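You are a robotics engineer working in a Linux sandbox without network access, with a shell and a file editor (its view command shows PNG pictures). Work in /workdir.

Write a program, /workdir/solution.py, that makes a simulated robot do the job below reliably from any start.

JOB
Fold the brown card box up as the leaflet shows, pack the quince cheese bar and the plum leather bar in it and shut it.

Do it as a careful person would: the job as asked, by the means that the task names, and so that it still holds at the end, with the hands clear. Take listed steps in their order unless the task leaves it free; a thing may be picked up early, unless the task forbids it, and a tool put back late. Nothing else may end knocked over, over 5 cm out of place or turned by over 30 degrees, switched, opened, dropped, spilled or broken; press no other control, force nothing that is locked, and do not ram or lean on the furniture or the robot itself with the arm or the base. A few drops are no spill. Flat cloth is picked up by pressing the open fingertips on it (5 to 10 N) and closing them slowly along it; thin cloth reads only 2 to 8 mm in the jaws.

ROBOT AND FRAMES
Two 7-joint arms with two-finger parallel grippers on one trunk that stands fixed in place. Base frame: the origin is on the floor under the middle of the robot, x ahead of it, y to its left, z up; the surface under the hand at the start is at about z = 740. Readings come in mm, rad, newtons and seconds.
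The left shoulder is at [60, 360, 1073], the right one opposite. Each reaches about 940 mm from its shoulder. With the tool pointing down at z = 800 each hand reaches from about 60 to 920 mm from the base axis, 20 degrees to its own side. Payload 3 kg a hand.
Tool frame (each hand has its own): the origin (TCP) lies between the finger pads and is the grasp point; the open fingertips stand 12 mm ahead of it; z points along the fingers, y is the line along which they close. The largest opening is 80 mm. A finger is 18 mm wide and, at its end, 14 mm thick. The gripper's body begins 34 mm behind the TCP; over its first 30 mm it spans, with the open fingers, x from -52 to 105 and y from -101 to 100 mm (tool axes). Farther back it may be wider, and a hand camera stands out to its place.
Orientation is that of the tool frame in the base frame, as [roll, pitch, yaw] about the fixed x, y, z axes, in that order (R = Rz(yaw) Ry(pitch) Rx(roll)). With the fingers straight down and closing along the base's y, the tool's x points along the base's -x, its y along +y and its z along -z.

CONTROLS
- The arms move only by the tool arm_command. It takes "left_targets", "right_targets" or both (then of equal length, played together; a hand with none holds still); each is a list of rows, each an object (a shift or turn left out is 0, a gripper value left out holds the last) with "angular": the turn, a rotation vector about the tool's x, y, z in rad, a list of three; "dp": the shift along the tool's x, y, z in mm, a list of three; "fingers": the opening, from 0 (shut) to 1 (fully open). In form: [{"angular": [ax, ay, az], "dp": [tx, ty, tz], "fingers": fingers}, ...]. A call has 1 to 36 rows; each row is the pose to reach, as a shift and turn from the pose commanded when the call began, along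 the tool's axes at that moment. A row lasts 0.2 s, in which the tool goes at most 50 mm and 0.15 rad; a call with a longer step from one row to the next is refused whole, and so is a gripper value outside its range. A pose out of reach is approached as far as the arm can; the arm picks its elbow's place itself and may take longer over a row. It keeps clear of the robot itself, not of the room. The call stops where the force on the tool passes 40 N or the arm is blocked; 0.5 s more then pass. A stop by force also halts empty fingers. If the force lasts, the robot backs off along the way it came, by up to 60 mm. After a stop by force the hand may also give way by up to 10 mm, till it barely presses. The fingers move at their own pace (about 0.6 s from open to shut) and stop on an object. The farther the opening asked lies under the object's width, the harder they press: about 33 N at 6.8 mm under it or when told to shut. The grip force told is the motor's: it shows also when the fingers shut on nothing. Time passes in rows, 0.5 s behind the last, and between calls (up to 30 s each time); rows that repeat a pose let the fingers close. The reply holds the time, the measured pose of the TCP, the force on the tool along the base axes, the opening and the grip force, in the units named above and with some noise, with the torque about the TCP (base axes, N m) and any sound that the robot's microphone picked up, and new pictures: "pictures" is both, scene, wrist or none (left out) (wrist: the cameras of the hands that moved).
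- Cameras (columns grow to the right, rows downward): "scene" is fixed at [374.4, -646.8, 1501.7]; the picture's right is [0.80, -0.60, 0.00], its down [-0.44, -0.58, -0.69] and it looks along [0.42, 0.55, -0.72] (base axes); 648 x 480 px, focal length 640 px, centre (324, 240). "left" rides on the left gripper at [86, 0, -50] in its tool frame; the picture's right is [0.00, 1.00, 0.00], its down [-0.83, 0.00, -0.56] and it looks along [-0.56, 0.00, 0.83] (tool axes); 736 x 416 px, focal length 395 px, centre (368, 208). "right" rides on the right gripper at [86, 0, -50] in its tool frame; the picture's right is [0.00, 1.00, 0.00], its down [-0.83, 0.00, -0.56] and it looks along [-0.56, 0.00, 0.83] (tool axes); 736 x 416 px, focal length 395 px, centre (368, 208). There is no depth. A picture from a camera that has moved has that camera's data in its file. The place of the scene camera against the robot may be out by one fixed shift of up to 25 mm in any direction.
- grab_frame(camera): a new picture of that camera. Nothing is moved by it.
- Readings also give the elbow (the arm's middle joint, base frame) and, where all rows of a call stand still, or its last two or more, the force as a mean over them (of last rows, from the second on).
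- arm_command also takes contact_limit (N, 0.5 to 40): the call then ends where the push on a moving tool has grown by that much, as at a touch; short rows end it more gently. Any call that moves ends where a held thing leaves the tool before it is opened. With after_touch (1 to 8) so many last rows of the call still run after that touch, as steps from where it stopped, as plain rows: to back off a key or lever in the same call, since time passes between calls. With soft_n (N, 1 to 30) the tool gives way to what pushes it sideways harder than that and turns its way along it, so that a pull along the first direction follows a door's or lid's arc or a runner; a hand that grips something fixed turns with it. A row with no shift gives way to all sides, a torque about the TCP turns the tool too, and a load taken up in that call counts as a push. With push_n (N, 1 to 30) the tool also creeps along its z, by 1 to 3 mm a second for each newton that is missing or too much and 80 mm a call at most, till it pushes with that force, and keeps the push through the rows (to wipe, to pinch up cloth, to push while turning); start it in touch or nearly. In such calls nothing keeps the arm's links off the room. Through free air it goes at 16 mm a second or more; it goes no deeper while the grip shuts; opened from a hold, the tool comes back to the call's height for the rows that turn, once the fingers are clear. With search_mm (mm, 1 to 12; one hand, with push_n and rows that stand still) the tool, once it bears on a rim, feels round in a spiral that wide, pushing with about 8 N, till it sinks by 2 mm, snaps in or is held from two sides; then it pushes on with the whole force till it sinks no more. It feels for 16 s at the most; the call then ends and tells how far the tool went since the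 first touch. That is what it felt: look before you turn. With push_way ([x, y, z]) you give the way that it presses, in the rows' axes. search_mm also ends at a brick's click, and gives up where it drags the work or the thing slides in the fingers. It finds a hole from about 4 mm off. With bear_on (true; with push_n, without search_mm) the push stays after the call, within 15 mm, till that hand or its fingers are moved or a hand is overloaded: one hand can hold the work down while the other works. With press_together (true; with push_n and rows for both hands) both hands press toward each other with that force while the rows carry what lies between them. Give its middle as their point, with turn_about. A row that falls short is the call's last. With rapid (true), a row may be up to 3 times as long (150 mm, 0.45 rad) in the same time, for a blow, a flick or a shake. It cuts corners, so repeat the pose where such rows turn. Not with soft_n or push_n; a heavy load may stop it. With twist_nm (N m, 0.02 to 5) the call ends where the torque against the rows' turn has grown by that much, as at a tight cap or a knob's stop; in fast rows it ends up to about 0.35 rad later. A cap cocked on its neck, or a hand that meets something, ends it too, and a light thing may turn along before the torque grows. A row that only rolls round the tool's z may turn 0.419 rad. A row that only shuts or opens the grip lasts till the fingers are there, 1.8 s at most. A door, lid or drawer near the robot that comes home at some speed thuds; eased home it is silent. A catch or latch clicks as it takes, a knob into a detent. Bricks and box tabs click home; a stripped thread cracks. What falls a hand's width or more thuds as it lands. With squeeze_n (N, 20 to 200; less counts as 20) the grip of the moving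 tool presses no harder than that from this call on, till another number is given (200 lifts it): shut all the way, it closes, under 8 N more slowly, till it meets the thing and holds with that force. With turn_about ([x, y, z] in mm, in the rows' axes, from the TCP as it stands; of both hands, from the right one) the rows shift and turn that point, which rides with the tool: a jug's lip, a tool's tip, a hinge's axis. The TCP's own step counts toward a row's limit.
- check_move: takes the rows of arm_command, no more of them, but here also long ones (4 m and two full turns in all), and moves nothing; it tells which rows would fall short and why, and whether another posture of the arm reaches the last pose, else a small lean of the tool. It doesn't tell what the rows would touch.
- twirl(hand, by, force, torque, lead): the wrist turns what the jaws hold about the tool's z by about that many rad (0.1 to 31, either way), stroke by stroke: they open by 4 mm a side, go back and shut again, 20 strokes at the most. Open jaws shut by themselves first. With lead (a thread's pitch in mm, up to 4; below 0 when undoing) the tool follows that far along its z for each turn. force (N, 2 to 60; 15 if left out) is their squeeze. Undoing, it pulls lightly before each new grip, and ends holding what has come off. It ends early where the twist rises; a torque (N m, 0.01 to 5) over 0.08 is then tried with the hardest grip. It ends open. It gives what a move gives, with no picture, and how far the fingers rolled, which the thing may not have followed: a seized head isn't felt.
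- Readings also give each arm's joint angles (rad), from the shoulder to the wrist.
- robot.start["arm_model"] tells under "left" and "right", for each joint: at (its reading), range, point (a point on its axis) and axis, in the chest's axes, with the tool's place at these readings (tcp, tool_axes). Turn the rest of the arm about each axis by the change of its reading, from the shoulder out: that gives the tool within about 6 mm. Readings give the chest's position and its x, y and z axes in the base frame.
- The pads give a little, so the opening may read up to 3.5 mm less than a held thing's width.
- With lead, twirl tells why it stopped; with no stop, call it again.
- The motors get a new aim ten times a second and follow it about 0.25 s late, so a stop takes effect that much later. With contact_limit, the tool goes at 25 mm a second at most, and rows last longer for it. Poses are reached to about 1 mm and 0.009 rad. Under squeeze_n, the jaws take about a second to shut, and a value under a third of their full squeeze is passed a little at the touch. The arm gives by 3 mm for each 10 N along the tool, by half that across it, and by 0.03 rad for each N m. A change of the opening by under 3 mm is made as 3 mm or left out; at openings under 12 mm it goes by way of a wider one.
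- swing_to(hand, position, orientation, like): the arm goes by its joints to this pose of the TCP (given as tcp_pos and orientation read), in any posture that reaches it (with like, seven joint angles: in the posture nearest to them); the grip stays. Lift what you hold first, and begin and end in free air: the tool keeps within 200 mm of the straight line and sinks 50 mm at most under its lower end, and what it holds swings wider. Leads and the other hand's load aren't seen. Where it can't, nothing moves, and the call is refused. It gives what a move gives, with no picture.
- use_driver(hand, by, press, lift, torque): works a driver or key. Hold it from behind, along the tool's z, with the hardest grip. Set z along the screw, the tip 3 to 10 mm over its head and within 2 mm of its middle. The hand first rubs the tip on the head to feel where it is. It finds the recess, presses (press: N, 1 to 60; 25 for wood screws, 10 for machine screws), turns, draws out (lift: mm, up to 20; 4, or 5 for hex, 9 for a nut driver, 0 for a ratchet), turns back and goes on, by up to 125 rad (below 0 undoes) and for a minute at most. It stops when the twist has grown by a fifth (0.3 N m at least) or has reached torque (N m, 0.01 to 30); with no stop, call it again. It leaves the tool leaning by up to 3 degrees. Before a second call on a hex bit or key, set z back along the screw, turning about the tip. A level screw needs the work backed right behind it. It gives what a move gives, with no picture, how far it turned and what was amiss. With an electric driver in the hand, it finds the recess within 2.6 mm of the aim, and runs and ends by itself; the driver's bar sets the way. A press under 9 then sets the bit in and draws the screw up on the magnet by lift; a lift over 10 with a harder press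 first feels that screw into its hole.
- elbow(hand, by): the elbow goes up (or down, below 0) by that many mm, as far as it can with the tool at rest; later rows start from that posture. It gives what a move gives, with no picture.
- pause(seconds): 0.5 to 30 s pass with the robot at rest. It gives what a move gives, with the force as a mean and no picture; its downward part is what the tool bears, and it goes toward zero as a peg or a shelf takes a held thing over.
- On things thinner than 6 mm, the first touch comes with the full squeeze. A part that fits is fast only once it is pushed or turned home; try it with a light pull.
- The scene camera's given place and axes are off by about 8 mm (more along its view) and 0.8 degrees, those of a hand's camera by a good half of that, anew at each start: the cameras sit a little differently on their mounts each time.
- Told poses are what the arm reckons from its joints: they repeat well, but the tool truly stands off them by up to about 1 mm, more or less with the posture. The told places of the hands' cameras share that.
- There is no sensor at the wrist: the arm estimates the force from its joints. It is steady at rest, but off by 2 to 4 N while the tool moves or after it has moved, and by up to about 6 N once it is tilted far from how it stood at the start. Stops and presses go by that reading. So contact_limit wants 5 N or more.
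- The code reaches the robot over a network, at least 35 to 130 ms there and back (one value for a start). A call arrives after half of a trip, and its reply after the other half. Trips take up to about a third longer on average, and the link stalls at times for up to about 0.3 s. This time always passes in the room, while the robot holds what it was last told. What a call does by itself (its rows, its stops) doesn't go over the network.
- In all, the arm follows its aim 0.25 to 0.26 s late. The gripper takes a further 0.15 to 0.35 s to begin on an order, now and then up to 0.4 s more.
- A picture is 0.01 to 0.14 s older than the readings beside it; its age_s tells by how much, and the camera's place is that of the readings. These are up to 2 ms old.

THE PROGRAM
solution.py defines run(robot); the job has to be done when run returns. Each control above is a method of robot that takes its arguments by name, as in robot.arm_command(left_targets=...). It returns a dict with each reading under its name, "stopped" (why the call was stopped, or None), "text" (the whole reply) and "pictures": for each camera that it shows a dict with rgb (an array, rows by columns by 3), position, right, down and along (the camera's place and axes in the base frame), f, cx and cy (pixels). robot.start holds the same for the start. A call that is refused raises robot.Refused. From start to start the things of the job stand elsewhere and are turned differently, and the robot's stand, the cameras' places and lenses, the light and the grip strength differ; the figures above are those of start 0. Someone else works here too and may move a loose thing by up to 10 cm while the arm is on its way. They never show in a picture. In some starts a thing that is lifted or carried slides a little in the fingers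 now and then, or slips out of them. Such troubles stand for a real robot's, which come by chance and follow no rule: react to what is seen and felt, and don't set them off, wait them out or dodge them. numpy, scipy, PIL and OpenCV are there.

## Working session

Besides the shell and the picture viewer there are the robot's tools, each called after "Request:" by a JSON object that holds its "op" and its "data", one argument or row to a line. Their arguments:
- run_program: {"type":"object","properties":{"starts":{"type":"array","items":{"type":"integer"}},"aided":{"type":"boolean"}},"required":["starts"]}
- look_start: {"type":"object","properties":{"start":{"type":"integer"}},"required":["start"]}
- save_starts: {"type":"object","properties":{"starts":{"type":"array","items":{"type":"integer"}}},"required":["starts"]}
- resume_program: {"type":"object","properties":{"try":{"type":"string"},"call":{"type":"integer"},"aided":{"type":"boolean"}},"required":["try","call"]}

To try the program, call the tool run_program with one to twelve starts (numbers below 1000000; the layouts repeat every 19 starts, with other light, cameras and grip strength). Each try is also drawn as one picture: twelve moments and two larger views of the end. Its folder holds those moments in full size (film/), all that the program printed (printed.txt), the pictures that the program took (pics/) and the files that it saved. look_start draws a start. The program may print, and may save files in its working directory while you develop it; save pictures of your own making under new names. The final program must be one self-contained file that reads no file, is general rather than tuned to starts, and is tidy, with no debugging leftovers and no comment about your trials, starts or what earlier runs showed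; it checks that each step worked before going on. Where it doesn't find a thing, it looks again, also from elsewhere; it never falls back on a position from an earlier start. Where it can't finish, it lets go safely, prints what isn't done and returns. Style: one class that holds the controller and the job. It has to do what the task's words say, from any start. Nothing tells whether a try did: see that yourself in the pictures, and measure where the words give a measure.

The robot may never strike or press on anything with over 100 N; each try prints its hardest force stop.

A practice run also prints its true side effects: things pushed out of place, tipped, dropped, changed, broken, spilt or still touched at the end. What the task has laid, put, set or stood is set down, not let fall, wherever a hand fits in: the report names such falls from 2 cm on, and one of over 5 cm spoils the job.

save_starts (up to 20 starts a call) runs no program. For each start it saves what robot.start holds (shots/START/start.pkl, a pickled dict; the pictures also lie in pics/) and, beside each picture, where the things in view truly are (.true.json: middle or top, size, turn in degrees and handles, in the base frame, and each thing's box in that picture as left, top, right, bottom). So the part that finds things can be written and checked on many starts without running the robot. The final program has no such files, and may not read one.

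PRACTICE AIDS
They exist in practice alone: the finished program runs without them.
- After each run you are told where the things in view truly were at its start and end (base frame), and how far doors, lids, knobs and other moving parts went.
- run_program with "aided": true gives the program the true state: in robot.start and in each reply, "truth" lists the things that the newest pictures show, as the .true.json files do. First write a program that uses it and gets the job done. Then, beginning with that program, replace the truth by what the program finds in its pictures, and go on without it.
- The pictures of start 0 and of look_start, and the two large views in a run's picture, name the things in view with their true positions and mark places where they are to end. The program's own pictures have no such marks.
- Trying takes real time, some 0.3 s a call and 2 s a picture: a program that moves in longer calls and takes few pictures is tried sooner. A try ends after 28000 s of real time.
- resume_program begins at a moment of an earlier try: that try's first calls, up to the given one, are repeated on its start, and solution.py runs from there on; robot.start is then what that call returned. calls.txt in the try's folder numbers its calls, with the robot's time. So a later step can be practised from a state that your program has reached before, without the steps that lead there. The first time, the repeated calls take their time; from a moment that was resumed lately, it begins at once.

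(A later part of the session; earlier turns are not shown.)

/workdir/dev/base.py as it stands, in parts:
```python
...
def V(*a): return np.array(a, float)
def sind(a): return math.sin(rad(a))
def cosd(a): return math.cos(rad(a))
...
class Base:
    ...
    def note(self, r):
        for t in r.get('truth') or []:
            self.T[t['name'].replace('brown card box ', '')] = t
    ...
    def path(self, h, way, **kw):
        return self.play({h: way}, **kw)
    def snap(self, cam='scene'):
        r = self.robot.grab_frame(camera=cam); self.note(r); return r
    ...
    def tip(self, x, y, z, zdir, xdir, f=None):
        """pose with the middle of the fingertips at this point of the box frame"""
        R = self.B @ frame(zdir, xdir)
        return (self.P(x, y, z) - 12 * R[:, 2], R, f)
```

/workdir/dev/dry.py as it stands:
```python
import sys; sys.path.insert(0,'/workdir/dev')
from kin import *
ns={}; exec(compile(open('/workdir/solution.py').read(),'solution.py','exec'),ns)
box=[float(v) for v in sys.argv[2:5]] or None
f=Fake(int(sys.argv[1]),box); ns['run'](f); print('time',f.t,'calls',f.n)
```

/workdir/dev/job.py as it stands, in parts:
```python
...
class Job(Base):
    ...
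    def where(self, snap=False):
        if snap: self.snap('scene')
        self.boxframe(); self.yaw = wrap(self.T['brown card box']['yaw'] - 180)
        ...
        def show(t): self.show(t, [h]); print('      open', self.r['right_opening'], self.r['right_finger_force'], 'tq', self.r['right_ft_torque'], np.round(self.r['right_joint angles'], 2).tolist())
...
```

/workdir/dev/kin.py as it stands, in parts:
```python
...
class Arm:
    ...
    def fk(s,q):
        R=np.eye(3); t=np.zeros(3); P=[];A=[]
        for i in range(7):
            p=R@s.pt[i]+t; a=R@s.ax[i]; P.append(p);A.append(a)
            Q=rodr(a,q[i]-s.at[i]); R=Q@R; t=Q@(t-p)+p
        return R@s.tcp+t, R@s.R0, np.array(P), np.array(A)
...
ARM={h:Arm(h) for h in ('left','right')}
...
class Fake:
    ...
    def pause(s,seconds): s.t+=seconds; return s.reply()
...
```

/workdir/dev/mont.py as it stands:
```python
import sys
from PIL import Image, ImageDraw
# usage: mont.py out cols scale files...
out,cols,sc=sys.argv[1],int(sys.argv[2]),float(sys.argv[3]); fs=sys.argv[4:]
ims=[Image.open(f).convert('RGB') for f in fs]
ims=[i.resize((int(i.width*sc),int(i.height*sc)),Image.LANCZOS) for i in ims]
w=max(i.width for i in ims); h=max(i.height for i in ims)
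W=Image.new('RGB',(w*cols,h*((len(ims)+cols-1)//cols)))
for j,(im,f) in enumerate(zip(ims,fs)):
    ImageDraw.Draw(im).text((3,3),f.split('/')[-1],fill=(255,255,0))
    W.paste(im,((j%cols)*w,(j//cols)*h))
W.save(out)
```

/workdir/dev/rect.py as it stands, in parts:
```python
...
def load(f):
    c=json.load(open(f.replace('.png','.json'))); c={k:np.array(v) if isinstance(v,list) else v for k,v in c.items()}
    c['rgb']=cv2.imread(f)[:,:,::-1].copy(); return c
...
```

Request:
{"op": "resume_program", "data": {
  "try": "011_start14",
  "call": 9,
  "aided": true
}}

```text
start 14: the program ran to its end; ended at 68 s after 30 calls; force stops 0; side effects: none; picture: runs/013_start14/film.png
truly, at the start (base frame, mm): brown card box middle [729.0, -227.0, 741.0], turned -179.0 degrees; quince cheese bar middle [818.0, 205.0, 750.0], turned -9.0 degrees; brown card box inside top [729.0, -229.0, 743.0], turned -179.0 degrees; plum leather bar middle [890.0, 91.0, 750.0], turned -19.0 degrees; brown card box right side middle [613.0, -229.0, 741.0], turned to 0.0 degrees (shut 90.0, open 0.0); brown card box right back ear middle [615.0, -339.0, 741.0], turned to 0.0 degrees (shut 90.0, open 0.0); brown card box right front ear middle [612.0, -116.0, 741.0], turned to -0.0 degrees (shut 90.0, open 0.0); brown card box back wall middle [730.0, -338.0, 741.0], turned to -0.0 degrees (shut 90.0, open 0.0); brown card box right lid wing middle [626.0, -448.0, 741.0], turned to 0.0 degrees (shut 90.0, open 0.0); brown card box front wall middle [727.0, -116.0, 741.0], turned to -0.0 degrees (shut 90.0, open 0.0); brown card box wall top middle [727.0, -89.0, 741.0], turned to -0.0 degrees (shut 90.0, open 0.0); brown card box inner wall middle [726.0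, -62.0, 741.0], turned to 0.0 degrees (shut 90.0, open 0.0); brown card box lid middle [732.0, -443.0, 741.0], turned to 0.0 degrees (shut 90.0, open 0.0); brown card box left side middle [844.0, -225.0, 741.0], turned to 0.0 degrees (shut 90.0, open 0.0); brown card box left back ear middle [846.0, -336.0, 741.0], turned to 0.0 degrees (shut 90.0, open 0.0); brown card box left front ear middle [843.0, -113.0, 741.0], turned to -0.0 degrees (shut 90.0, open 0.0)
truly, at the end (base frame, mm): brown card box middle [607.0, -199.0, 742.0], turned 0.0 degrees; quince cheese bar middle [818.0, 205.0, 750.0], turned -9.0 degrees; brown card box inside top [607.0, -197.0, 743.0], turned 0.0 degrees; plum leather bar middle [890.0, 91.0, 750.0], turned -19.0 degrees; brown card box right side middle [713.0, -198.0, 760.0], turned to 50.8 degrees (shut 90.0, open 0.0); brown card box right back ear middle [712.0, -88.0, 760.0], turned to 0.0 degrees (shut 90.0, open 0.0); brown card box back wall middle [606.0, -88.0, 742.0], turned to -0.0 degrees (shut 90.0, open 0.0); brown card box right front ear middle [714.0, -311.0, 760.0], turned to -0.0 degrees (shut 90.0, open 0.0); brown card box front wall middle [607.0, -310.0, 742.0], turned to -0.0 degrees (shut 90.0, open 0.0); brown card box left side middle [491.0, -200.0, 742.0], turned to 0.8 degrees (shut 90.0, open 0.0); brown card box lid middle [605.0, 17.0, 741.0], turned to 0.0 degrees (shut 90.0, open 0.0); brown card box left back ear middle [490.0, -90.0, 742.0], turned to 0.3 degrees (shut 90.0, open 0.0); brown card box right lid wing middle [711.0, 21.0, 742.0], turned to 0.2 degrees (shut 90.0, open 0.0); brown card box wall top middle [608.0, -337.0, 742.0], turned to -0.0 degrees (shut 90.0, open 0.0);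 brown card box inner wall middle [608.0, -364.0, 742.0], turned to -0.0 degrees (shut 90.0, open 0.0); brown card box left lid wing middle [499.0, 20.0, 742.0], turned to 0.4 degrees (shut 90.0, open 0.0)
truly, parts that move: brown card box right side turns from 90 (shut) to 0 (open) degrees: 0 at the start, 0 to 103.1 on the way, 50.8 at the end; brown card box right back ear turns from 90 (shut) to 0 (open) degrees: 0 at the start, 0 to 0.1 on the way, 0 at the end; brown card box right front ear turns from 90 (shut) to 0 (open) degrees: -0 at the start, -0 to -0 on the way, -0 at the end; brown card box back wall turns from 90 (shut) to 0 (open) degrees: -0 at the start, -0 to 0.3 on the way, -0 at the end; brown card box right lid wing turns from 90 (shut) to 0 (open) degrees: 0 at the start, 0 to 0.2 on the way, 0.2 at the end; brown card box front wall turns from 90 (shut) to 0 (open) degrees: -0 at the start, -0 to -0 on the way, -0 at the end; brown card box wall top turns from 90 (shut) to 0 (open) degrees: -0 at the start, -0 to -0 on the way, -0 at the end; brown card box inner wall turns from 90 (shut) to 0 (open) degrees: 0 at the start, 0 to 0 on the way, -0 at the end
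9.0 mm and 0.14 rad)']
at t=55 box 607 -199 742 0 0 | LS=0.8 RS=50.8 | r[-48.7 -48.9  88.5] F[0.3 1.5 0.2]
      open 49.8 0.0 tq [0.28, 0.05, 0.09] [1.41, 1.58, -1.53, 1.77, 1.59, 1.56, 2.07]
   !! ['right hand out of reach, approached as far as the arm can: row 1 (row 1: joint 7 at its end (1 is at the shoulder); short by 9.0 mm and 0.122 rad)']
pinch t=58 box 607 -199 742 0 0 | LS=0.8 RS=50.8 | r[-48.1 -50.3  89.1] F[-0.2  2.3  1.1]
      open 0.0 25.0 tq [0.33, 0.15, -0.08] [1.41, 1.54, -1.51, 1.78, 1.56, 1.53, 2.08]
   !! ['right hand out of reach, approached as far as the arm can: row 1 (row 1: joint 7 at its end (1 is at the shoulder); short by 10.0 mm and 0.122 rad)']
th 55 t=58 box 607 -199 742 0 0 | LS=0.8 RS=50.8 | r[-48.3 -49.6  88.3] F[-0.4  2.2  2.9]
      open 0.0 24.7 tq [0.33, 0.22, -0.05] [1.41, 1.54, -1.5, 1.78, 1.56, 1.53, 2.07]
   !! ['right hand out of reach, approached as far as the arm can: row 1 (row 1: joint 7 at its end (1 is at the shoulder); short by 9.0 mm and 0.122 rad)']
th 90 t=59 box 607 -199 742 0 0 | LS=0.8 RS=50.8 | r[-48.3 -49.6  88.3] F[-0.3  2.2  2.9]
      open 0.0 25.2 tq [0.33, 0.21, -0.06] [1.41, 1.54, -1.5, 1.78, 1.56, 1.53, 2.07]
   !! ['right hand out of reach, approached as far as the arm can: row 1 (row 1: joint 7 at its end (1 is at the shoulder); short by 9.0 mm and 0.122 rad)']
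th 104 t=60 box 607 -199 742 0 0 | LS=0.8 RS=50.8 | r[-48.3 -49.6  88.3] F[-0.3  2.2  3. ]
      open 0.0 25.2 tq [0.32, 0.22, -0.06] [1.41, 1.54, -1.5, 1.78, 1.56, 1.53, 2.07]
   !! ['right hand out of reach, approached as far as the arm can: row 1 (row 1: joint 7 at its end (1 is at the shoulder); short by 9.0 mm and 0.122 rad)']
rel t=61 box 607 -199 742 0 0 | LS=0.8 RS=50.8 | r[-48.3 -49.6  88.3] F[-0.4  2.2  3. ]
      open 0.0 25.6 tq [0.34, 0.24, -0.06] [1.41, 1.54, -1.5, 1.78, 1.56, 1.53, 2.07]
3s t=64 box 607 -199 742 0 0 | LS=0.8 RS=50.8 | r[-48.3 -49.6  88.3] F[-0.4  2.3  2.9]
      open 0.0 24.8 tq [0.32, 0.22, -0.05] [1.41, 1.54, -1.5, 1.78, 1.56, 1.53, 2.07]
   !! ['right hand out of reach, approached as far as the arm can: row 1 (row 1: joint 7 at its end (1 is at the shoulder); short by 6.0 mm and 0.07 rad)']
turned t=66 box 607 -199 742 0 0 | LS=0.8 RS=50.8 | r[-48.3 -49.6  88.3] F[-0.3  2.3  3. ]
let go t=67 box 607 -199 742 0 0 | LS=0.8 RS=50.8 | r[-48.3 -49.6  88.3] F[-0.4  2.2  2.9]
end t=68 box 607 -199 742 0 0 | LS=0.8 RS=50.8 | l[  87.1 -618.9  247.8] F[ 0.6  0.5 -2.3] r[-47.9 -49.4 158.2] F[-1.4  0.5  0.3]
```

```bash
cd /workdir; head -32 runs/013_start14/printed.txt | cut -c1-260; python3 -c "
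import pickle;S=pickle.load(open('shots/0/start.pkl','rb'));print(S['arm_model']['right']['range'],S['arm_model']['left']['range'])"
```

```text
drag t=15 box 625 -113 742 -179 0 |  | r[ -4.1 -24.3  17.1] F[-0.3  0.1  0.2]
  dragged t=18 box 613 -110 741 -179 0 |  | r[-15.  -25.8   2.9] F[ 6.2 -2.5 10.5]
drag t=19 box 612 -110 741 -179 0 |  | r[ -6.7 -28.9  18.4] F[ 2.2 -0.1 -0.7]
at t=25 box 612 -110 741 -179 0 |  | r[-105.5  -49.7    7.9] F[ 0.7 -1.5 -0.1]
      open 50.1 0.0 tq [0.2, 0.12, 0.13] [0.71, 0.6, -0.08, 2.52, -2.51, 1.18, 1.59]
pinch t=26 box 613 -109 742 -179 1 | LS=1.0 RS=18.5 | r[-105.4  -49.9    8.2] F[ 2.7 -1.  -0.8]
      open 2.9 36.1 tq [0.21, -0.21, 0.05] [0.71, 0.6, -0.07, 2.52, -2.51, 1.19, 1.59]
th 55 t=28 box 614 -110 742 -179 0 | LS=1.0 RS=53.6 | r[-99.9 -49.2  15.7] F[ 2.9 -0.6  1.5]
      open 2.9 36.2 tq [-0.07, 0.16, -0.18] [0.55, 0.49, -0.15, 2.3, -2.42, 0.27, 1.25]
th 90 t=31 box 613 -110 742 -179 0 | LS=1.0 RS=89.1 | r[-91.3 -49.3  18.3] F[ 0.6 -1.1  4.9]
      open 2.9 36.6 tq [-0.12, 0.08, -0.19] [-0.22, 0.57, 0.53, 2.31, -0.73, 0.43, -0.65]
th 104 t=32 box 612 -110 742 -179 0 | LS=1.0 RS=103.1 | r[-88.7 -49.7  17.8] F[ 1.  -1.9  1.1]
      open 2.9 36.1 tq [0.1, -0.01, -0.03] [-0.31, 0.68, 0.66, 2.15, -0.51, 0.74, -0.87]
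rel t=34 box 620 -110 742 -179 0 | LS=1.0 RS=54.8 | r[-92.3 -49.7  16.8] F[ 1.9 -0.4  1.1]
      open 29.8 0.0 tq [0.18, 0.23, 0.07] [-0.18, 0.56, 0.5, 2.32, -0.78, 0.39, -0.61]
3s t=38 box 620 -110 742 -179 0 | LS=1.0 RS=54.8 | r[-92.3 -49.7  16.9] F[ 1.9 -0.5  1.1]
      open 29.8 0.1 tq [0.19, 0.23, 0.07] [-0.18, 0.56, 0.5, 2.32, -0.78, 0.39, -0.61]
turned t=50 box 617 -200 742 0 0 | LS=0.9 RS=87.3 | r[ 89.  -41.7  19. ] F[2.2 0.9 6.7]
let go t=51 box 610 -200 742 0 0 | LS=0.8 RS=54.5 | r[ 88.8 -42.4  17.1] F[ 2.1  0.7 -0.6]
   !! ['right hand out of reach, approached as far as the arm can: row 8 (row 8: joint 7 at its end (1 is at the shoulder); short by 9.0 mm and 0.14 rad)']
at t=55 box 607 -199 742 0 0 | LS=0.8 RS=50.8 | r[-48.7 -48.9  88.5] F[0.3 1.5 0.2]
      open 49.8 0.0 tq [0.28, 0.05, 0.09] [1.41, 1.58, -1.53, 1.77, 1.59, 1.56, 2.07]
   !! ['right hand out of reach, approached as far as the arm can: row 1 (row 1: joint 7 at its end (1 is at the shoulder); short by 9.0 mm and 0.122 rad)']
pinch t=58 box 607 -199 742 0 0 | LS=0.8 RS=50.8 | r[-48.1 -50.3  89.1] F[-0.2  2.3  1.1]
      open 0.0 25.0 tq [0.33, 0.15, -0.08] [1.41, 1.54, -1.51, 1.78, 1.56, 1.53, 2.08]
   !! ['right hand out of reach, approached as far as the arm can: row 1 (row 1: joint 7 at its end (1 is at the shoulder); short by 10.0 mm and 0.122 rad)']
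th 55 t=58 box 607 -199 742 0 0 | LS=0.8 RS=50.8 | r[-48.3 -49.6  88.3] F[-0.4  2.2  2.9]
      open 0.0 24.7 tq [0.33, 0.22, -0.05] [1.41, 1.54, -1.5, 1.78, 1.56, 1.53, 2.07]
   !! ['right hand out of reach, approached as far as the arm can: row 1 (row 1: joint 7 at its end (1 is at the shoulder); short by 9.0 mm and 0.122 rad)']
th 90 t=59 box 607 -199 742 0 0 | LS=0.8 RS=50.8 | r[-48.3 -49.6  88.3] F[-0.3  2.2  2.9]
      open 0.0 25.2 tq [0.33, 0.21, -0.06] [1.41, 1.54, -1.5, 1.78, 1.56, 1.53, 2.07]
   !! ['right hand out of reach, approached as far as the arm can: row 1 (row 1: joint 7 at its end (1 is at the shoulder); short by 9.0 mm and 0.122 rad)']
[[-2.86234, 2.86234], [-1.72788, 1.72788], [-2.86234, 2.86234], [0.10472, 3.03687], [-2.86234, 2.86234], [-0.57596, 3.12414], [-3.64774, 2.07694]] [[-2.86234, 2.86234], [-1.72788, 1.72788], [-2.86234, 2.86234], [0.10472, 3.03687], [-2.86234, 2.86234], [-0.57596, 3.12414], [-3.64774, 2.07694]]
```

```bash
cd /workdir; cat runs/013_start14/calls.txt | sed -n 8,26p | tr '\n' ';'; cat > dev/e2.py <<'E'
def run(robot):
    j = Job(robot)
    j.snap('scene'); j.where()
    j.path('right', [j.tip(-100, -50, 90, -Z, -Y, 0.6), j.tip(-150, -20, 100, V(0.5, 0, -0.87), -Y, 0)])
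    j.where(); j.show('free')
    R = V(sind(10), 0, -cosd(10)) * V(-1, 1, 1)
    j.path('left', [j.tip(50, 60, 200, -Z, X, 1), j.tip(50, 10, 30, -Z, X, 1), j.tip(50, 10, 6, -Z, X, 1)])
    j.path('left', [j.tip(50, 10, -6, -Z, X, 1)] * 2, step=6); j.show('hold')
    zd = V(sind(35), 0, -cosd(35))
    def at(th, r=36):
        # the lowest corner of the closed fingers on the wall's outer face
        c = V(-91.5, -10, 1.5) + r * V(-cosd(th), 0, sind(th)) + 1.5 * V(-sind(th), 0, -cosd(th))
        n = V(sind(th), 0, cosd(th)); ey = V(cosd(35), 0, sind(35))
        return j.tip(*(c - 14 * np.sign(n @ ey) * ey), zd, -Y, 0)
    j.path('right', [j.tip(-165, -10, 20, zd, -Y, 0), at(45)])
    for top in (90, 115, 135, 155, 170, 180):
        j.path('right', [at(t) for t in np.arange(45, top + 1, 10)] + [at(top)] * 2); j.show('to %d' % top)
        j.path('right', [at(t) for t in np.arange(top, 44, -10)] + [at(45)]); j.show('   rest', ['right'])
    j.r = robot.pause(seconds=10); j.note(j.r); j.show('10s')
    j.snap('scene')
E
cat dev/base.py dev/job.py dev/e2.py > solution.py; python3 dev/dry.py 14 620 -110 0 | grep fake | cut -c1-200
```

```text
8 14.2 s arm_command;9 14.9 s arm_command;10 15.0 s grab_frame;11 16.0 s arm_command;12 17.2 s arm_command;13 18.1 s arm_command;14 18.9 s arm_command;15 24.8 s arm_command;16 26.3 s arm_command;17 28.1 s arm_command;18 30.8 s arm_command;19 32.5 s arm_command;20 34.5 s arm_command;21 38.1 s pause;22 39.2 s arm_command;23 47.0 s arm_command;24 50.0 s arm_command;25 51.1 s arm_command;26 52.1 s arm_command;   [fake call 2]  left SHORT 259 0.80 left LIMIT j7 [1.65, 1.27, -1.54, 1.93, 1.36, 1.49, 2.08]
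   [fake call 3]  left SHORT 268 0.80 left LIMIT j7 [1.66, 1.27, -1.54, 1.94, 1.36, 1.49, 2.08]
```

```bash
cd /workdir; python3 - <<'E'
import sys; sys.path.insert(0,'dev')
from kin import *
np.set_printoptions(precision=2,suppress=True)
for h in ARM:
    print(h, ARM[h].at, '\n', ARM[h].ax, '\n', ARM[h].pt)
    for q7 in (-3.6,-1.4,0.18,1.75):
        q=ARM[h].at.copy(); q[6]=q7; print(q7, ARM[h].fk(q)[1][:,0])
E
```

```text
left [ 0.09  0.21  0.08  2.02 -0.02  0.91  0.18] 
 [[ 0.    0.   -1.  ]
 [ 0.09  1.    0.  ]
 [-0.21  0.02 -0.98]
 [ 0.17  0.99 -0.02]
 [-0.78  0.14  0.61]
 [ 0.18  0.98  0.  ]
 [-0.    0.    1.  ]] 
 [[  60.   360.  1073. ]
 [  60.   360.  1073. ]
 [ 125.8  353.8 1382. ]
 [ 205.3  340.1 1364.8]
 [ 553.8  278.4 1194.5]
 [ 553.8  278.4 1194.5]
 [ 640.4  262.7 1087.5]]
-3.6 [ 0.8 -0.6  0. ]
-1.4 [0.01 1.   0.  ]
0.18 [-1.  0. -0.]
1.75 [-0. -1. -0.]
right [ 0.1   0.16  0.08  1.88 -0.01  1.09  0.19] 
 [[ 0.    0.    1.  ]
 [-0.1   0.99  0.  ]
 [ 0.16  0.02  0.99]
 [-0.18  0.98  0.01]
 [ 0.87  0.17 -0.46]
 [-0.19  0.98 -0.  ]
 [-0.   -0.   -1.  ]] 
 [[  60.  -360.  1073. ]
 [  60.  -360.  1073. ]
 [ 111.  -354.8 1384.8]
 [ 191.1 -340.1 1371.5]
 [ 563.7 -270.8 1268.6]
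 [ 563.7 -270.8 1268.6]
 [ 650.2 -254.5 1161.6]]
-3.6 [ 0.8  0.6 -0. ]
-1.4 [ 0.02 -1.    0.  ]
0.18 [-1.   -0.01  0.  ]
1.75 [-0.01  1.   -0.  ]
```

Request:
{"op": "resume_program", "data": {
  "try": "013_start14",
  "call": 21,
  "aided": true
}}

```text
start 14: the program ran to its end; ended at 76 s after 19 calls; force stops 0; side effects: sk box is still touched; sk box right side is still touched; picture: runs/014_start14/film.png
truly, at the start (base frame, mm): brown card box middle [729.0, -227.0, 741.0], turned -179.0 degrees; quince cheese bar middle [818.0, 205.0, 750.0], turned -9.0 degrees; brown card box inside top [729.0, -229.0, 743.0], turned -179.0 degrees; plum leather bar middle [890.0, 91.0, 750.0], turned -19.0 degrees; brown card box right side middle [613.0, -229.0, 741.0], turned to 0.0 degrees (shut 90.0, open 0.0); brown card box right back ear middle [615.0, -339.0, 741.0], turned to 0.0 degrees (shut 90.0, open 0.0); brown card box right front ear middle [612.0, -116.0, 741.0], turned to -0.0 degrees (shut 90.0, open 0.0); brown card box back wall middle [730.0, -338.0, 741.0], turned to -0.0 degrees (shut 90.0, open 0.0); brown card box right lid wing middle [626.0, -448.0, 741.0], turned to 0.0 degrees (shut 90.0, open 0.0); brown card box front wall middle [727.0, -116.0, 741.0], turned to -0.0 degrees (shut 90.0, open 0.0); brown card box wall top middle [727.0, -89.0, 741.0], turned to -0.0 degrees (shut 90.0, open 0.0); brown card box inner wall middle [726.0, -62.0, 741.0], turned to 0.0 degrees (shut 90.0, open 0.0); brown card box lid middle [732.0, -443.0, 741.0], turned to 0.0 degrees (shut 90.0, open 0.0); brown card box left side middle [844.0, -225.0, 741.0], turned to 0.0 degrees (shut 90.0, open 0.0); brown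 card box left back ear middle [846.0, -336.0, 741.0], turned to 0.0 degrees (shut 90.0, open 0.0); brown card box left front ear middle [843.0, -113.0, 741.0], turned to -0.0 degrees (shut 90.0, open 0.0)
truly, at the end (base frame, mm): brown card box middle [623.0, -111.0, 741.0], turned -179.0 degrees; quince cheese bar middle [818.0, 205.0, 750.0], turned -9.0 degrees; brown card box inside top [623.0, -112.0, 743.0], turned -179.0 degrees; plum leather bar middle [890.0, 91.0, 750.0], turned -19.0 degrees; brown card box right side middle [529.0, -112.0, 766.0], turned to 84.8 degrees (shut 90.0, open 0.0); brown card box left side middle [738.0, -109.0, 742.0], turned to 1.0 degrees (shut 90.0, open 0.0); brown card box right back ear middle [531.0, -222.0, 765.0], turned to 0.0 degrees (shut 90.0, open 0.0); brown card box front wall middle [621.0, 0.0, 742.0], turned to 0.0 degrees (shut 90.0, open 0.0); brown card box left front ear middle [736.0, 4.0, 742.0], turned to 0.1 degrees (shut 90.0, open 0.0); brown card box right front ear middle [527.0, 0.0, 765.0], turned to -0.0 degrees (shut 90.0, open 0.0); brown card box back wall middle [624.0, -221.0, 741.0], turned to 0.0 degrees (shut 90.0, open 0.0); brown card box wall top middle [620.0, 27.0, 742.0], turned to -0.0 degrees (shut 90.0, open 0.0); brown card box left back ear middle [740.0, -219.0, 742.0], turned to 0.3 degrees (shut 90.0, open 0.0); brown card box inner wall middle [620.0, 54.0, 742.0], turned to -0.0 degrees (shut 90.0, open 0.0); brown card box right lid wing middle [520.0, -332.0, 742.0], turned to 0.0 degrees (shut 90.0, open 0.0); brown card box lid middle [626.0, -327.0, 742.0], turned to 0.0 degrees (shut 90.0, open 0.0)
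truly, parts that move: brown card box right side turns from 90 (shut) to 0 (open) degrees: 0 at the start, 0 to 103.1 on the way, 84.8 at the end; brown card box right back ear turns from 90 (shut) to 0 (open) degrees: 0 at the start, 0 to 0.1 on the way, 0 at the end; brown card box right front ear turns from 90 (shut) to 0 (open) degrees: -0 at the start, -0 to -0 on the way, -0 at the end; brown card box back wall turns from 90 (shut) to 0 (open) degrees: -0 at the start, -0.1 to 0.3 on the way, 0 at the end; brown card box right lid wing turns from 90 (shut) to 0 (open) degrees: 0 at the start, 0 to 0 on the way, 0 at the end; brown card box front wall turns from 90 (shut) to 0 (open) degrees: -0 at the start, -0 to -0 on the way, 0 at the end; brown card box wall top turns from 90 (shut) to 0 (open) degrees: -0 at the start, -0 to -0 on the way, -0 at the end; brown card box inner wall turns from 90 (shut) to 0 (open) degrees: 0 at the start, 0 to 0 on the way, -0 at the end
1   -9.9   30.7] F[-0.1  2.7  2.6]
   !! ['right hand out of reach, approached as far as the arm can: row 1 (row 1: the arm would meet the other arm; short by 16.0 mm and 0.0 rad)']
   rest t=55 box 622 -111 741 -179 0 | LS=1.0 RS=85.1 | r[-105.1   -9.9   30.7] F[-0.1  2.9  2.7]
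   !! ['right hand out of reach, approached as far as the arm can: row 7 (row 7: the arm would meet the other arm; short by 9.0 mm and 0.0 rad)']
to 135 t=57 box 622 -111 741 -179 0 | LS=1.0 RS=86.3 | l[51.3  9.4  3.1] F[-5.4 -1.7 13. ] r[-104.   -10.    29.4] F[-0.9 -0.5  2.5]
   !! ['right hand out of reach, approached as far as the arm can: row 1 (row 1: the arm would meet the other arm; short by 26.0 mm and 0.0 rad)']
   rest t=58 box 622 -111 741 -179 0 | LS=1.0 RS=88.7 | r[-102.6  -10.2   28.8] F[-2.1  0.   2.5]
   !! ['right hand out of reach, approached as far as the arm can: row 7 (row 7: the arm would meet the other arm; short by 9.0 mm and 0.0 rad)']
to 155 t=60 box 622 -111 741 -179 0 | LS=1.0 RS=86.6 | l[51.4  9.4  3.1] F[-5.2 -1.9 12.9] r[-103.7   -9.6   29.4] F[0.6 0.6 1.8]
   !! ['right hand out of reach, approached as far as the arm can: row 1 (row 1: the arm would meet the other arm; short by 28.0 mm and 0.0 rad)']
   rest t=60 box 622 -111 741 -179 0 | LS=1.0 RS=86.6 | r[-103.7   -9.6   29.4] F[0.6 0.5 1.9]
   !! ['right hand out of reach, approached as far as the arm can: row 6 (row 6: the arm would meet the other arm; short by 3.0 mm and 0.0 rad)']
to 170 t=62 box 622 -111 741 -179 0 | LS=1.0 RS=85.6 | l[51.4  9.4  3.1] F[-4.9 -2.1 12.6] r[-104.2  -10.1   29.2] F[-2.5 -3.9  3.1]
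   !! ['right hand out of reach, approached as far as the arm can: row 1 (row 1: the arm would meet the other arm; short by 30.0 mm and 0.0 rad)']
   rest t=63 box 622 -111 741 -179 0 | LS=1.0 RS=85.6 | r[-104.3  -10.    29.6] F[-2.4 -3.1  3.2]
   !! ['right hand out of reach, approached as far as the arm can: row 6 (row 6: the arm would meet the other arm; short by 3.0 mm and 0.0 rad)']
to 180 t=65 box 622 -111 741 -179 0 | LS=1.0 RS=84.8 | l[51.5  9.4  3.1] F[-5.2 -1.8 13.1] r[-104.7  -10.1   29.4] F[-1.7 -1.   2.5]
   !! ['right hand out of reach, approached as far as the arm can: row 1 (row 1: the arm would meet the other arm; short by 32.0 mm and 0.0 rad)']
   rest t=65 box 622 -111 741 -179 0 | LS=1.0 RS=84.8 | r[-104.7  -10.1   29.4] F[-1.6 -1.   2.4]
10s t=76 box 623 -111 741 -179 0 | LS=1.0 RS=84.8 | l[51.7  9.4  3.1] F[-4.6 -2.2 12.9] r[-104.5  -10.1   29.3] F[-1.3 -0.8  2.2]
```

```bash
cd /workdir; head -8 runs/014_start14/printed.txt | cut -c1-220; ls runs/014_start14/film; python3 dev/mont.py pics/a.png 2 1 runs/014_start14/film/$(ls runs/014_start14/film | tail -1) runs/014_start14/film/$(ls runs/014_start14/film | tail -2 | head -1)
```

```text
free t=40 box 620 -110 742 -179 0 | LS=1.0 RS=50.8 | l[-90.7 531.5 247.8] F[ 0.2 -1.  -0.7] r[-150.   -19.8  100.6] F[ 0.8 -0.3  0.9]
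   !! ['left hand out of reach, approached as far as the arm can: row 17 (row 17: the arm would meet the other arm; short by 10.0 mm and 0.0 rad)']
hold t=48 box 621 -110 741 -179 0 | LS=1.0 RS=50.8 | l[50.4  9.5  3. ] F[-7.7 -0.3 13.9] r[-150.2  -19.8  100.8] F[ 3.  -2.   0.1]
to 90 t=51 box 622 -111 741 -179 0 | LS=1.0 RS=85.0 | l[51.2  9.4  3.1] F[-6.1 -1.7 13.2] r[-105.1  -10.3   30.7] F[-1.8 -0.3 -0.5]
   rest t=52 box 622 -111 741 -179 0 | LS=1.0 RS=50.8 | r[-129.4   -9.7   17.8] F[ 0.6 -2.5  0.8]
   !! ['right hand out of reach, approached as far as the arm can: row 6 (row 6: the arm would meet the other arm; short by 3.0 mm and 0.0 rad)']
to 115 t=54 box 622 -111 741 -179 0 | LS=1.0 RS=85.1 | l[51.3  9.4  3.1] F[-5.7 -1.6 13.4] r[-105.1   -9.9   30.7] F[-0.1  2.7  2.6]
   !! ['right hand out of reach, approached as far as the arm can: row 1 (row 1: the arm would meet the other arm; short by 16.0 mm and 0.0 rad)']
00_14s.png
01_25s.png
02_31s.png
03_38s.png
04_38s.png
05_46s.png
06_51s.png
07_57s.png
08_62s.png
09_76s.png
10_76s.png
11_76s.png
```

View /workdir/runs/014_start14/film.png

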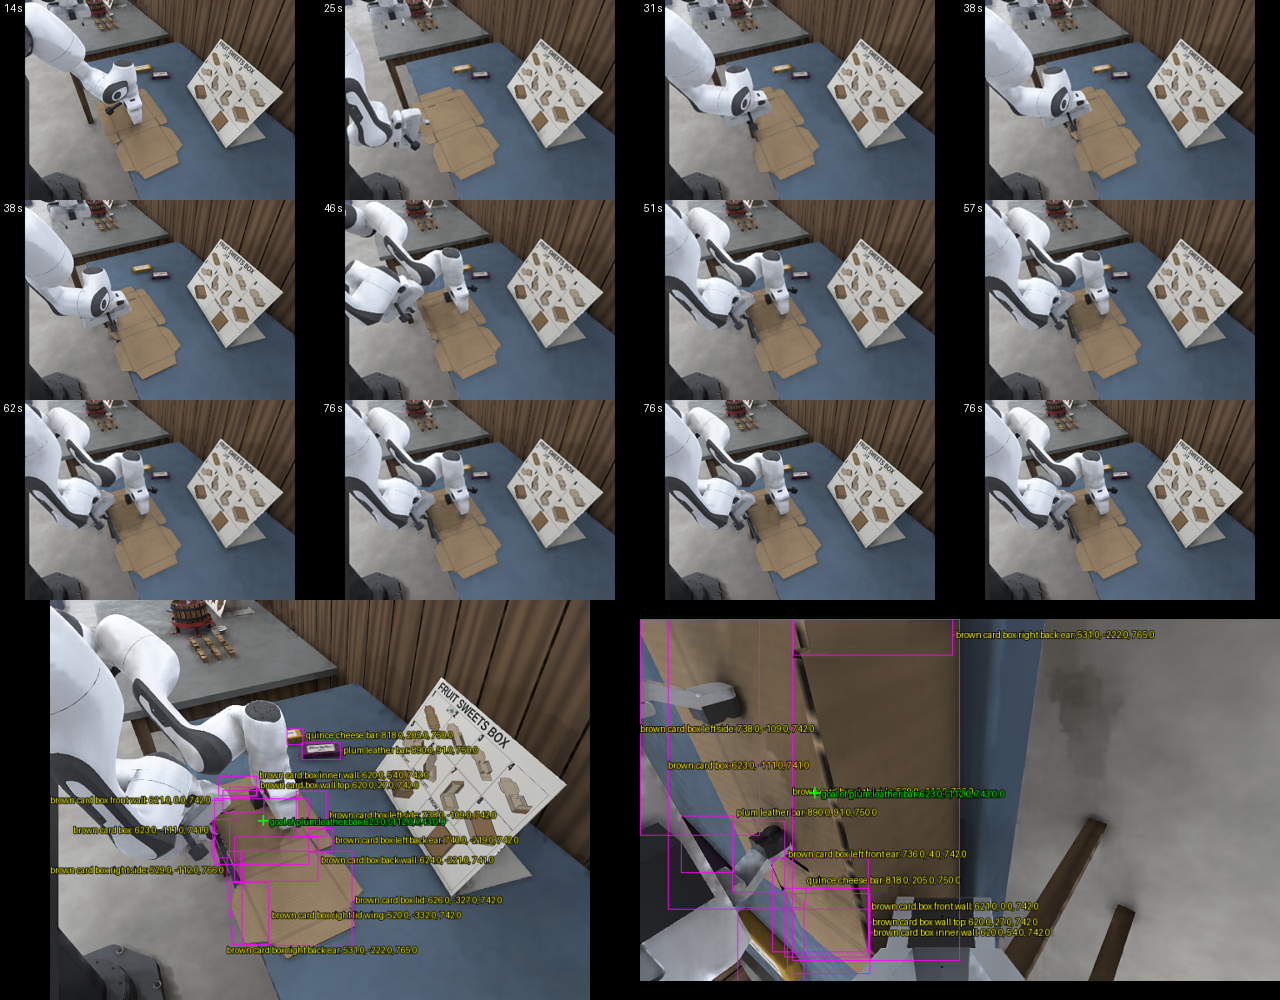

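```bash
cd /workdir; cat > dev/e2.py <<'E'
def run(robot):
    j = Job(robot)
    j.snap('scene'); j.where()
    zr = V(0, sind(30), -cosd(30)); zl = V(0, -sind(30), -cosd(30))
    j.path('right', [j.tip(-100, -50, 90, -Z, -Y, 0.6), j.tip(-160, -50, 100, zr, -Y, 0)])
    j.where(); j.show('free')
    j.path('left', [j.tip(25, 150, 200, zl, Y, 0.8), j.tip(25, 50, 30, zl, Y), j.tip(25, 50, 10, zl, Y)])
    j.path('left', [j.tip(25, 50, -2, zl, Y)] * 2, step=6); j.show('hold')
    def at(th, r=36):
        if th < 90: return j.tip(-91.5 - 14 - 49 * cosd(th) - 2, -50, 30, zr, -Y, 0)
        c = V(-91.5, -50, 1.5) + r * V(-cosd(th), 0, sind(th)) + 1.5 * V(-sind(th), 0, -cosd(th))
        return j.tip(*(c - 14 * X + 4.5 * Z), zr, -Y, 0)
    j.path('right', [j.tip(-165, -50, 30, zr, -Y, 0), at(45)])
    for top in (115, 135, 155, 170, 180):
        j.path('right', [at(t) for t in np.arange(45, top + 1, 15)] + [at(top)] * 2); j.show('to %d' % top)
        j.path('right', [at(t) for t in np.arange(top, 44, -15)] + [at(45)]); j.show('   rest', ['right'])
    j.r = robot.pause(seconds=10); j.note(j.r); j.show('10s')
    j.snap('scene')
E
cat dev/base.py dev/job.py dev/e2.py > solution.py; python3 dev/dry.py 14 620 -110 0 | grep fake | cut -c1-200
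```

```text
   [fake call 2]  left LOW 4 cam
   [fake call 3]  left LOW -8 cam
   [fake call 13]  right LOW 2 cam
   [fake call 14]  right LOW 2 cam
```

Request:
{"op": "resume_program", "data": {
  "try": "013_start14",
  "call": 21,
  "aided": true
}}

```text
start 14: the program ran to its end; ended at 81 s after 17 calls; force stops 1, the hardest at 40 N; side effects: none; picture: runs/015_start14/film.png
truly, at the start (base frame, mm): brown card box middle [729.0, -227.0, 741.0], turned -179.0 degrees; quince cheese bar middle [818.0, 205.0, 750.0], turned -9.0 degrees; brown card box inside top [729.0, -229.0, 743.0], turned -179.0 degrees; plum leather bar middle [890.0, 91.0, 750.0], turned -19.0 degrees; brown card box right side middle [613.0, -229.0, 741.0], turned to 0.0 degrees (shut 90.0, open 0.0); brown card box right back ear middle [615.0, -339.0, 741.0], turned to 0.0 degrees (shut 90.0, open 0.0); brown card box right front ear middle [612.0, -116.0, 741.0], turned to -0.0 degrees (shut 90.0, open 0.0); brown card box back wall middle [730.0, -338.0, 741.0], turned to -0.0 degrees (shut 90.0, open 0.0); brown card box right lid wing middle [626.0, -448.0, 741.0], turned to 0.0 degrees (shut 90.0, open 0.0); brown card box front wall middle [727.0, -116.0, 741.0], turned to -0.0 degrees (shut 90.0, open 0.0); brown card box wall top middle [727.0, -89.0, 741.0], turned to -0.0 degrees (shut 90.0, open 0.0); brown card box inner wall middle [726.0, -62.0, 741.0], turned to 0.0 degrees (shut 90.0, open 0.0); brown card box lid middle [732.0, -443.0, 741.0], turned to 0.0 degrees (shut 90.0, open 0.0); brown card box left side middle [844.0, -225.0, 741.0], turned to 0.0 degrees (shut 90.0, open 0.0); brown card box left back ear middle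 [846.0, -336.0, 741.0], turned to 0.0 degrees (shut 90.0, open 0.0); brown card box left front ear middle [843.0, -113.0, 741.0], turned to -0.0 degrees (shut 90.0, open 0.0)
truly, at the end (base frame, mm): brown card box middle [696.0, -102.0, 742.0], turned -174.0 degrees; quince cheese bar middle [818.0, 205.0, 750.0], turned -9.0 degrees; brown card box inside top [696.0, -103.0, 743.0], turned -174.0 degrees; plum leather bar middle [890.0, 91.0, 750.0], turned -19.0 degrees; brown card box front wall middle [683.0, 9.0, 742.0], turned to 0.0 degrees (shut 90.0, open 0.0); brown card box right side middle [586.0, -114.0, 757.0], turned to 38.6 degrees (shut 90.0, open 0.0); brown card box right front ear middle [574.0, -2.0, 756.0], turned to -0.0 degrees (shut 90.0, open 0.0); brown card box wall top middle [680.0, 36.0, 742.0], turned to -0.0 degrees (shut 90.0, open 0.0); brown card box inner wall middle [677.0, 63.0, 742.0], turned to 0.0 degrees (shut 90.0, open 0.0); brown card box right back ear middle [598.0, -223.0, 756.0], turned to 0.0 degrees (shut 90.0, open 0.0); brown card box left side middle [811.0, -89.0, 742.0], turned to 0.9 degrees (shut 90.0, open 0.0); brown card box back wall middle [708.0, -212.0, 742.0], turned to 0.0 degrees (shut 90.0, open 0.0); brown card box left front ear middle [798.0, 23.0, 742.0], turned to 0.0 degrees (shut 90.0, open 0.0); brown card box right lid wing middle [615.0, -331.0, 742.0], turned to 0.0 degrees (shut 90.0, open 0.0); brown card box left back ear middle [822.0, -198.0, 742.0], turned to 0.2 degrees (shut 90.0, open 0.0); brown card box lid middle [719.0, -316.0, 742.0], turned to 0.0 degrees (shut 90.0, open 0.0)
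truly, parts that move: brown card box right side turns from 90 (shut) to 0 (open) degrees: 0 at the start, 0 to 54.8 on the way, 38.6 at the end; brown card box right back ear turns from 90 (shut) to 0 (open) degrees: 0 at the start, 0 to 0.1 on the way, 0 at the end; brown card box right front ear turns from 90 (shut) to 0 (open) degrees: -0 at the start, -0 to -0 on the way, -0 at the end; brown card box back wall turns from 90 (shut) to 0 (open) degrees: -0 at the start, -0.1 to 0.2 on the way, 0 at the end; brown card box right lid wing turns from 90 (shut) to 0 (open) degrees: 0 at the start, 0 to 0 on the way, 0 at the end; brown card box front wall turns from 90 (shut) to 0 (open) degrees: -0 at the start, -0 to 0.1 on the way, 0 at the end; brown card box wall top turns from 90 (shut) to 0 (open) degrees: -0 at the start, -0 to -0 on the way, -0 at the end; brown card box inner wall turns from 90 (shut) to 0 (open) degrees: 0 at the start, 0 to 0 on the way, 0 at the end
free t=40 box 620 -110 742 -179 0 | LS=1.0 RS=50.8 | l[-90.6 531.8 247.8] F[-2.2 -1.  -2.3] r[-160.1  -49.5  101.1] F[ 3.5 -1.6  0.6]
   stopped: stopped in row 2 (left hand): the force on the tool passed its limit at 40 N (the readings are from after the stop); the commanded pose is now the measured one
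hold t=45 box 620 -110 741 -179 0 | LS=1.0 RS=50.8 | l[25.7 50.6  7.6] F[-2.  -0.9 -2.5] r[-159.8  -49.7  100.6] F[ 2.3 -1.4  1.3]
to 115 t=48 box 662 -106 742 -177 0 | LS=0.9 RS=51.4 | l[25.3 50.3  7.7] F[-0.8 -3.5 -3.1] r[-91.3 -50.4  40. ] F[ 0.3 -0.1  2.3]
   rest t=50 box 662 -106 742 -177 0 | LS=0.9 RS=50.8 | r[-141.3  -50.3   31. ] F[ 1.1 -1.7 -1.6]
to 135 t=52 box 673 -106 742 -176 0 | LS=0.9 RS=50.7 | l[25.3 50.1  7.7] F[-1.5 -1.9 -4.1] r[-81.1 -50.4  33. ] F[ 1.6 -0.9 -0.4]
   rest t=54 box 673 -106 742 -176 0 | LS=0.9 RS=50.7 | r[-141.1  -50.1   30.6] F[ 1.6 -1.6  0.1]
to 155 t=57 box 683 -105 742 -175 0 | LS=0.9 RS=45.9 | l[25.3 50.2  7.7] F[-1.6 -1.7 -2.4] r[-73.1 -50.1  23.4] F[ 1.8 -1.4 -0.4]
   rest t=59 box 683 -105 742 -175 0 | LS=0.9 RS=45.9 | r[-142.   -49.7   30.5] F[ 1.8 -1.4  1.4]
to 170 t=62 box 691 -103 742 -174 0 | LS=0.9 RS=40.8 | l[25.3 50.2  7.7] F[-1.5 -1.7 -1.8] r[-70.  -50.1  14.5] F[ 1.1 -2.5  0.4]
   rest t=64 box 691 -103 742 -174 0 | LS=0.9 RS=40.8 | r[-141.3  -50.2   30.5] F[ 2.4 -2.4  0.5]
to 180 t=67 box 696 -101 742 -174 0 | LS=0.9 RS=38.4 | l[25.4 50.2  7.8] F[-1.5 -1.5 -1.9] r[-69.1 -50.    8.4] F[ 0.6 -0.7 -0.7]
   rest t=70 box 696 -102 742 -174 0 | LS=0.9 RS=38.6 | r[-141.4  -49.6   31. ] F[ 3.5 -1.5 -0.1]
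10s t=81 box 696 -102 742 -174 0 | LS=0.9 RS=38.6 | l[25.3 50.2  7.7] F[-2.   0.  -2.8] r[-141.4  -49.5   31. ] F[ 3.3 -1.5 -0.1]
```

```bash
cd /workdir; sed -i 's/zr = V(0, sind(30), -cosd(30)); zl = V(0, -sind(30), -cosd(30))/zr = V(0, sind(18), -cosd(18)); zl = V(0, -sind(18), -cosd(18))/; s/j.tip(25, 50, -2, zl, Y)/j.tip(25, 65, -4, zl, Y)/; s/j.tip(25, 50, /j.tip(25, 65, /g; s/, -50, /, -65, /g; s/4.5 \* Z/2.8 * Z/' dev/e2.py; cat dev/base.py dev/job.py dev/e2.py > solution.py; python3 dev/dry.py 14 620 -110 0 | grep fake | cut -c1-200
```

```text
(no output)
```

Request:
{"op": "resume_program", "data": {
  "try": "013_start14",
  "call": 21,
  "aided": true
}}

```text
start 14: the program ran to its end; ended at 81 s after 17 calls; force stops 0; side effects: sk box is still touched; picture: runs/016_start14/film.png
truly, at the start (base frame, mm): brown card box middle [729.0, -227.0, 741.0], turned -179.0 degrees; quince cheese bar middle [818.0, 205.0, 750.0], turned -9.0 degrees; brown card box inside top [729.0, -229.0, 743.0], turned -179.0 degrees; plum leather bar middle [890.0, 91.0, 750.0], turned -19.0 degrees; brown card box right side middle [613.0, -229.0, 741.0], turned to 0.0 degrees (shut 90.0, open 0.0); brown card box right back ear middle [615.0, -339.0, 741.0], turned to 0.0 degrees (shut 90.0, open 0.0); brown card box right front ear middle [612.0, -116.0, 741.0], turned to -0.0 degrees (shut 90.0, open 0.0); brown card box back wall middle [730.0, -338.0, 741.0], turned to -0.0 degrees (shut 90.0, open 0.0); brown card box right lid wing middle [626.0, -448.0, 741.0], turned to 0.0 degrees (shut 90.0, open 0.0); brown card box front wall middle [727.0, -116.0, 741.0], turned to -0.0 degrees (shut 90.0, open 0.0); brown card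 box wall top middle [727.0, -89.0, 741.0], turned to -0.0 degrees (shut 90.0, open 0.0); brown card box inner wall middle [726.0, -62.0, 741.0], turned to 0.0 degrees (shut 90.0, open 0.0); brown card box lid middle [732.0, -443.0, 741.0], turned to 0.0 degrees (shut 90.0, open 0.0); brown card box left side middle [844.0, -225.0, 741.0], turned to 0.0 degrees (shut 90.0, open 0.0); brown card box left back ear middle [846.0, -336.0, 741.0], turned to 0.0 degrees (shut 90.0, open 0.0); brown card box left front ear middle [843.0, -113.0, 741.0], turned to -0.0 degrees (shut 90.0, open 0.0)
truly, at the end (base frame, mm): brown card box middle [627.0, -114.0, 741.0], turned -177.0 degrees; quince cheese bar middle [818.0, 205.0, 750.0], turned -9.0 degrees; brown card box inside top [627.0, -116.0, 743.0], turned -177.0 degrees; plum leather bar middle [890.0, 91.0, 750.0], turned -19.0 degrees; brown card box front wall middle [620.0, -3.0, 742.0], turned to 0.3 degrees (shut 90.0, open 0.0); brown card box right back ear middle [526.0, -227.0, 764.0], turned to -30.1 degrees (shut 90.0, open 0.0); brown card box wall top middle [618.0, 24.0, 742.0], turned to -0.0 degrees (shut 90.0, open 0.0); brown card box right side middle [533.0, -120.0, 766.0], turned to 84.2 degrees (shut 90.0, open 0.0); brown card box inner wall middle [617.0, 51.0, 742.0], turned to -0.0 degrees (shut 90.0, open 0.0); brown card box left front ear middle [735.0, 5.0, 742.0], turned to 0.5 degrees (shut 90.0, open 0.0); brown card box left side middle [742.0, -107.0, 742.0], turned to 1.0 degrees (shut 90.0, open 0.0); brown card box right front ear middle [513.0, -12.0, 764.0], turned to -27.9 degrees (shut 90.0, open 0.0); brown card box back wall middle [634.0, -225.0, 742.0], turned to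 0.0 degrees (shut 90.0, open 0.0); brown card box right lid wing middle [535.0, -339.0, 742.0], turned to 0.0 degrees (shut 90.0, open 0.0); brown card box left back ear middle [749.0, -217.0, 742.0], turned to 0.3 degrees (shut 90.0, open 0.0); brown card box lid middle [640.0, -330.0, 742.0], turned to -0.0 degrees (shut 90.0, open 0.0)
truly, parts that move: brown card box right side turns from 90 (shut) to 0 (open) degrees: 0 at the start, 0 to 153.2 on the way, 84.2 at the end; brown card box right back ear turns from 90 (shut) to 0 (open) degrees: 0 at the start, -48.5 to 0.1 on the way, -30.1 at the end; brown card box right front ear turns from 90 (shut) to 0 (open) degrees: -0 at the start, -48.6 to -0 on the way, -27.9 at the end; brown card box back wall turns from 90 (shut) to 0 (open) degrees: -0 at the start, -0 to -0 on the way, 0 at the end; brown card box right lid wing turns from 90 (shut) to 0 (open) degrees: 0 at the start, 0 to 0 on the way, 0 at the end; brown card box front wall turns from 90 (shut) to 0 (open) degrees: -0 at the start, -0 to 0.6 on the way, 0.3 at the end; brown card box wall top turns from 90 (shut) to 0 (open) degrees: -0 at the start, -0 to -0 on the way, -0 at the end; brown card box inner wall turns from 90 (shut) to 0 (open) degrees: 0 at the start, 0 to 0 on the way, -0 at the end
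free t=40 box 623 -114 742 -178 0 | LS=1.0 RS=50.8 | l[-84.3 537.1 247.9] F[-1.  -1.5 -2. ] r[-164.2  -58.2  100.5] F[ 2.1 -1.6  0.7]
hold t=45 box 623 -114 741 -178 0 | LS=1.0 RS=50.8 | l[25.3 64.7  5.5] F[-7.8  2.2 15.6] r[-164.4  -58.3  100.7] F[ 2.3 -2.   2.1]
to 115 t=48 box 627 -114 741 -177 0 | FW=0.6 LS=1.0 RS=102.7 | l[26.9 64.6  5.5] F[-1.9  2.  14.5] r[-92.8 -65.8  37.2] F[-3.  -3.   1.4]
   rest t=50 box 627 -114 741 -177 0 | FW=0.6 LS=1.0 RS=53.7 | r[-142.4  -64.9   30.2] F[ 1.5 -1.3 -0.3]
to 135 t=53 box 627 -114 741 -176 0 | FW=0.6 LS=1.0 RS=124.0 | l[27.  64.6  5.5] F[-1.3  1.5 14.3] r[-80.5 -64.8  33.2] F[-1.9 -0.3  7.1]
   rest t=55 box 627 -114 741 -176 0 | FW=0.6 LS=1.0 RS=63.5 | r[-141.7  -64.9   30.5] F[ 0.6 -2.6  1.4]
to 155 t=57 box 627 -114 741 -176 0 | LS=1.0 RBE=-8.4 RFE=-8.4 RS=139.1 | l[27.  64.6  5.5] F[-1.   1.3 14. ] r[-73.1 -64.5  25.7] F[-3.5 -1.4 11.6]
   rest t=60 box 627 -114 741 -176 0 | LS=1.0 RFE=-0.6 RS=71.6 | r[-142.   -65.3   30.5] F[ 5.  -0.9 -0.4]
to 170 t=62 box 627 -114 741 -176 0 | LS=1.0 RBE=-23.7 RFE=-23.8 RS=145.9 | l[27.  64.5  5.5] F[-0.3  1.1 13.7] r[-69.5 -64.8  20.5] F[-5.7 -0.5 22.7]
   rest t=65 box 627 -114 741 -176 0 | LS=1.0 RBE=-10.8 RFE=-10.8 RS=78.1 | r[-142.1  -64.9   30.8] F[ 3.2 -1.4 -0.3]
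to 180 t=68 box 627 -114 741 -176 0 | LS=1.0 RBE=-48.5 RFE=-48.6 RS=153.2 | l[27.1 64.6  5.5] F[-0.2  0.8 13.8] r[-67.6 -65.1  16.3] F[-3.2  0.1 25.3]
   rest t=71 box 627 -114 741 -176 0 | LS=1.0 RBE=-30.1 RFE=-27.9 RS=84.2 | r[-142.2  -65.    30.6] F[ 3.7 -0.6  1. ]
10s t=81 box 627 -114 741 -177 0 | LS=1.0 RBE=-30.1 RFE=-27.9 RS=84.2 | l[27.1 64.5  5.5] F[-1.1  1.6 14.3] r[-142.2  -65.1   30.5] F[ 3.6 -0.7  0.9]
```

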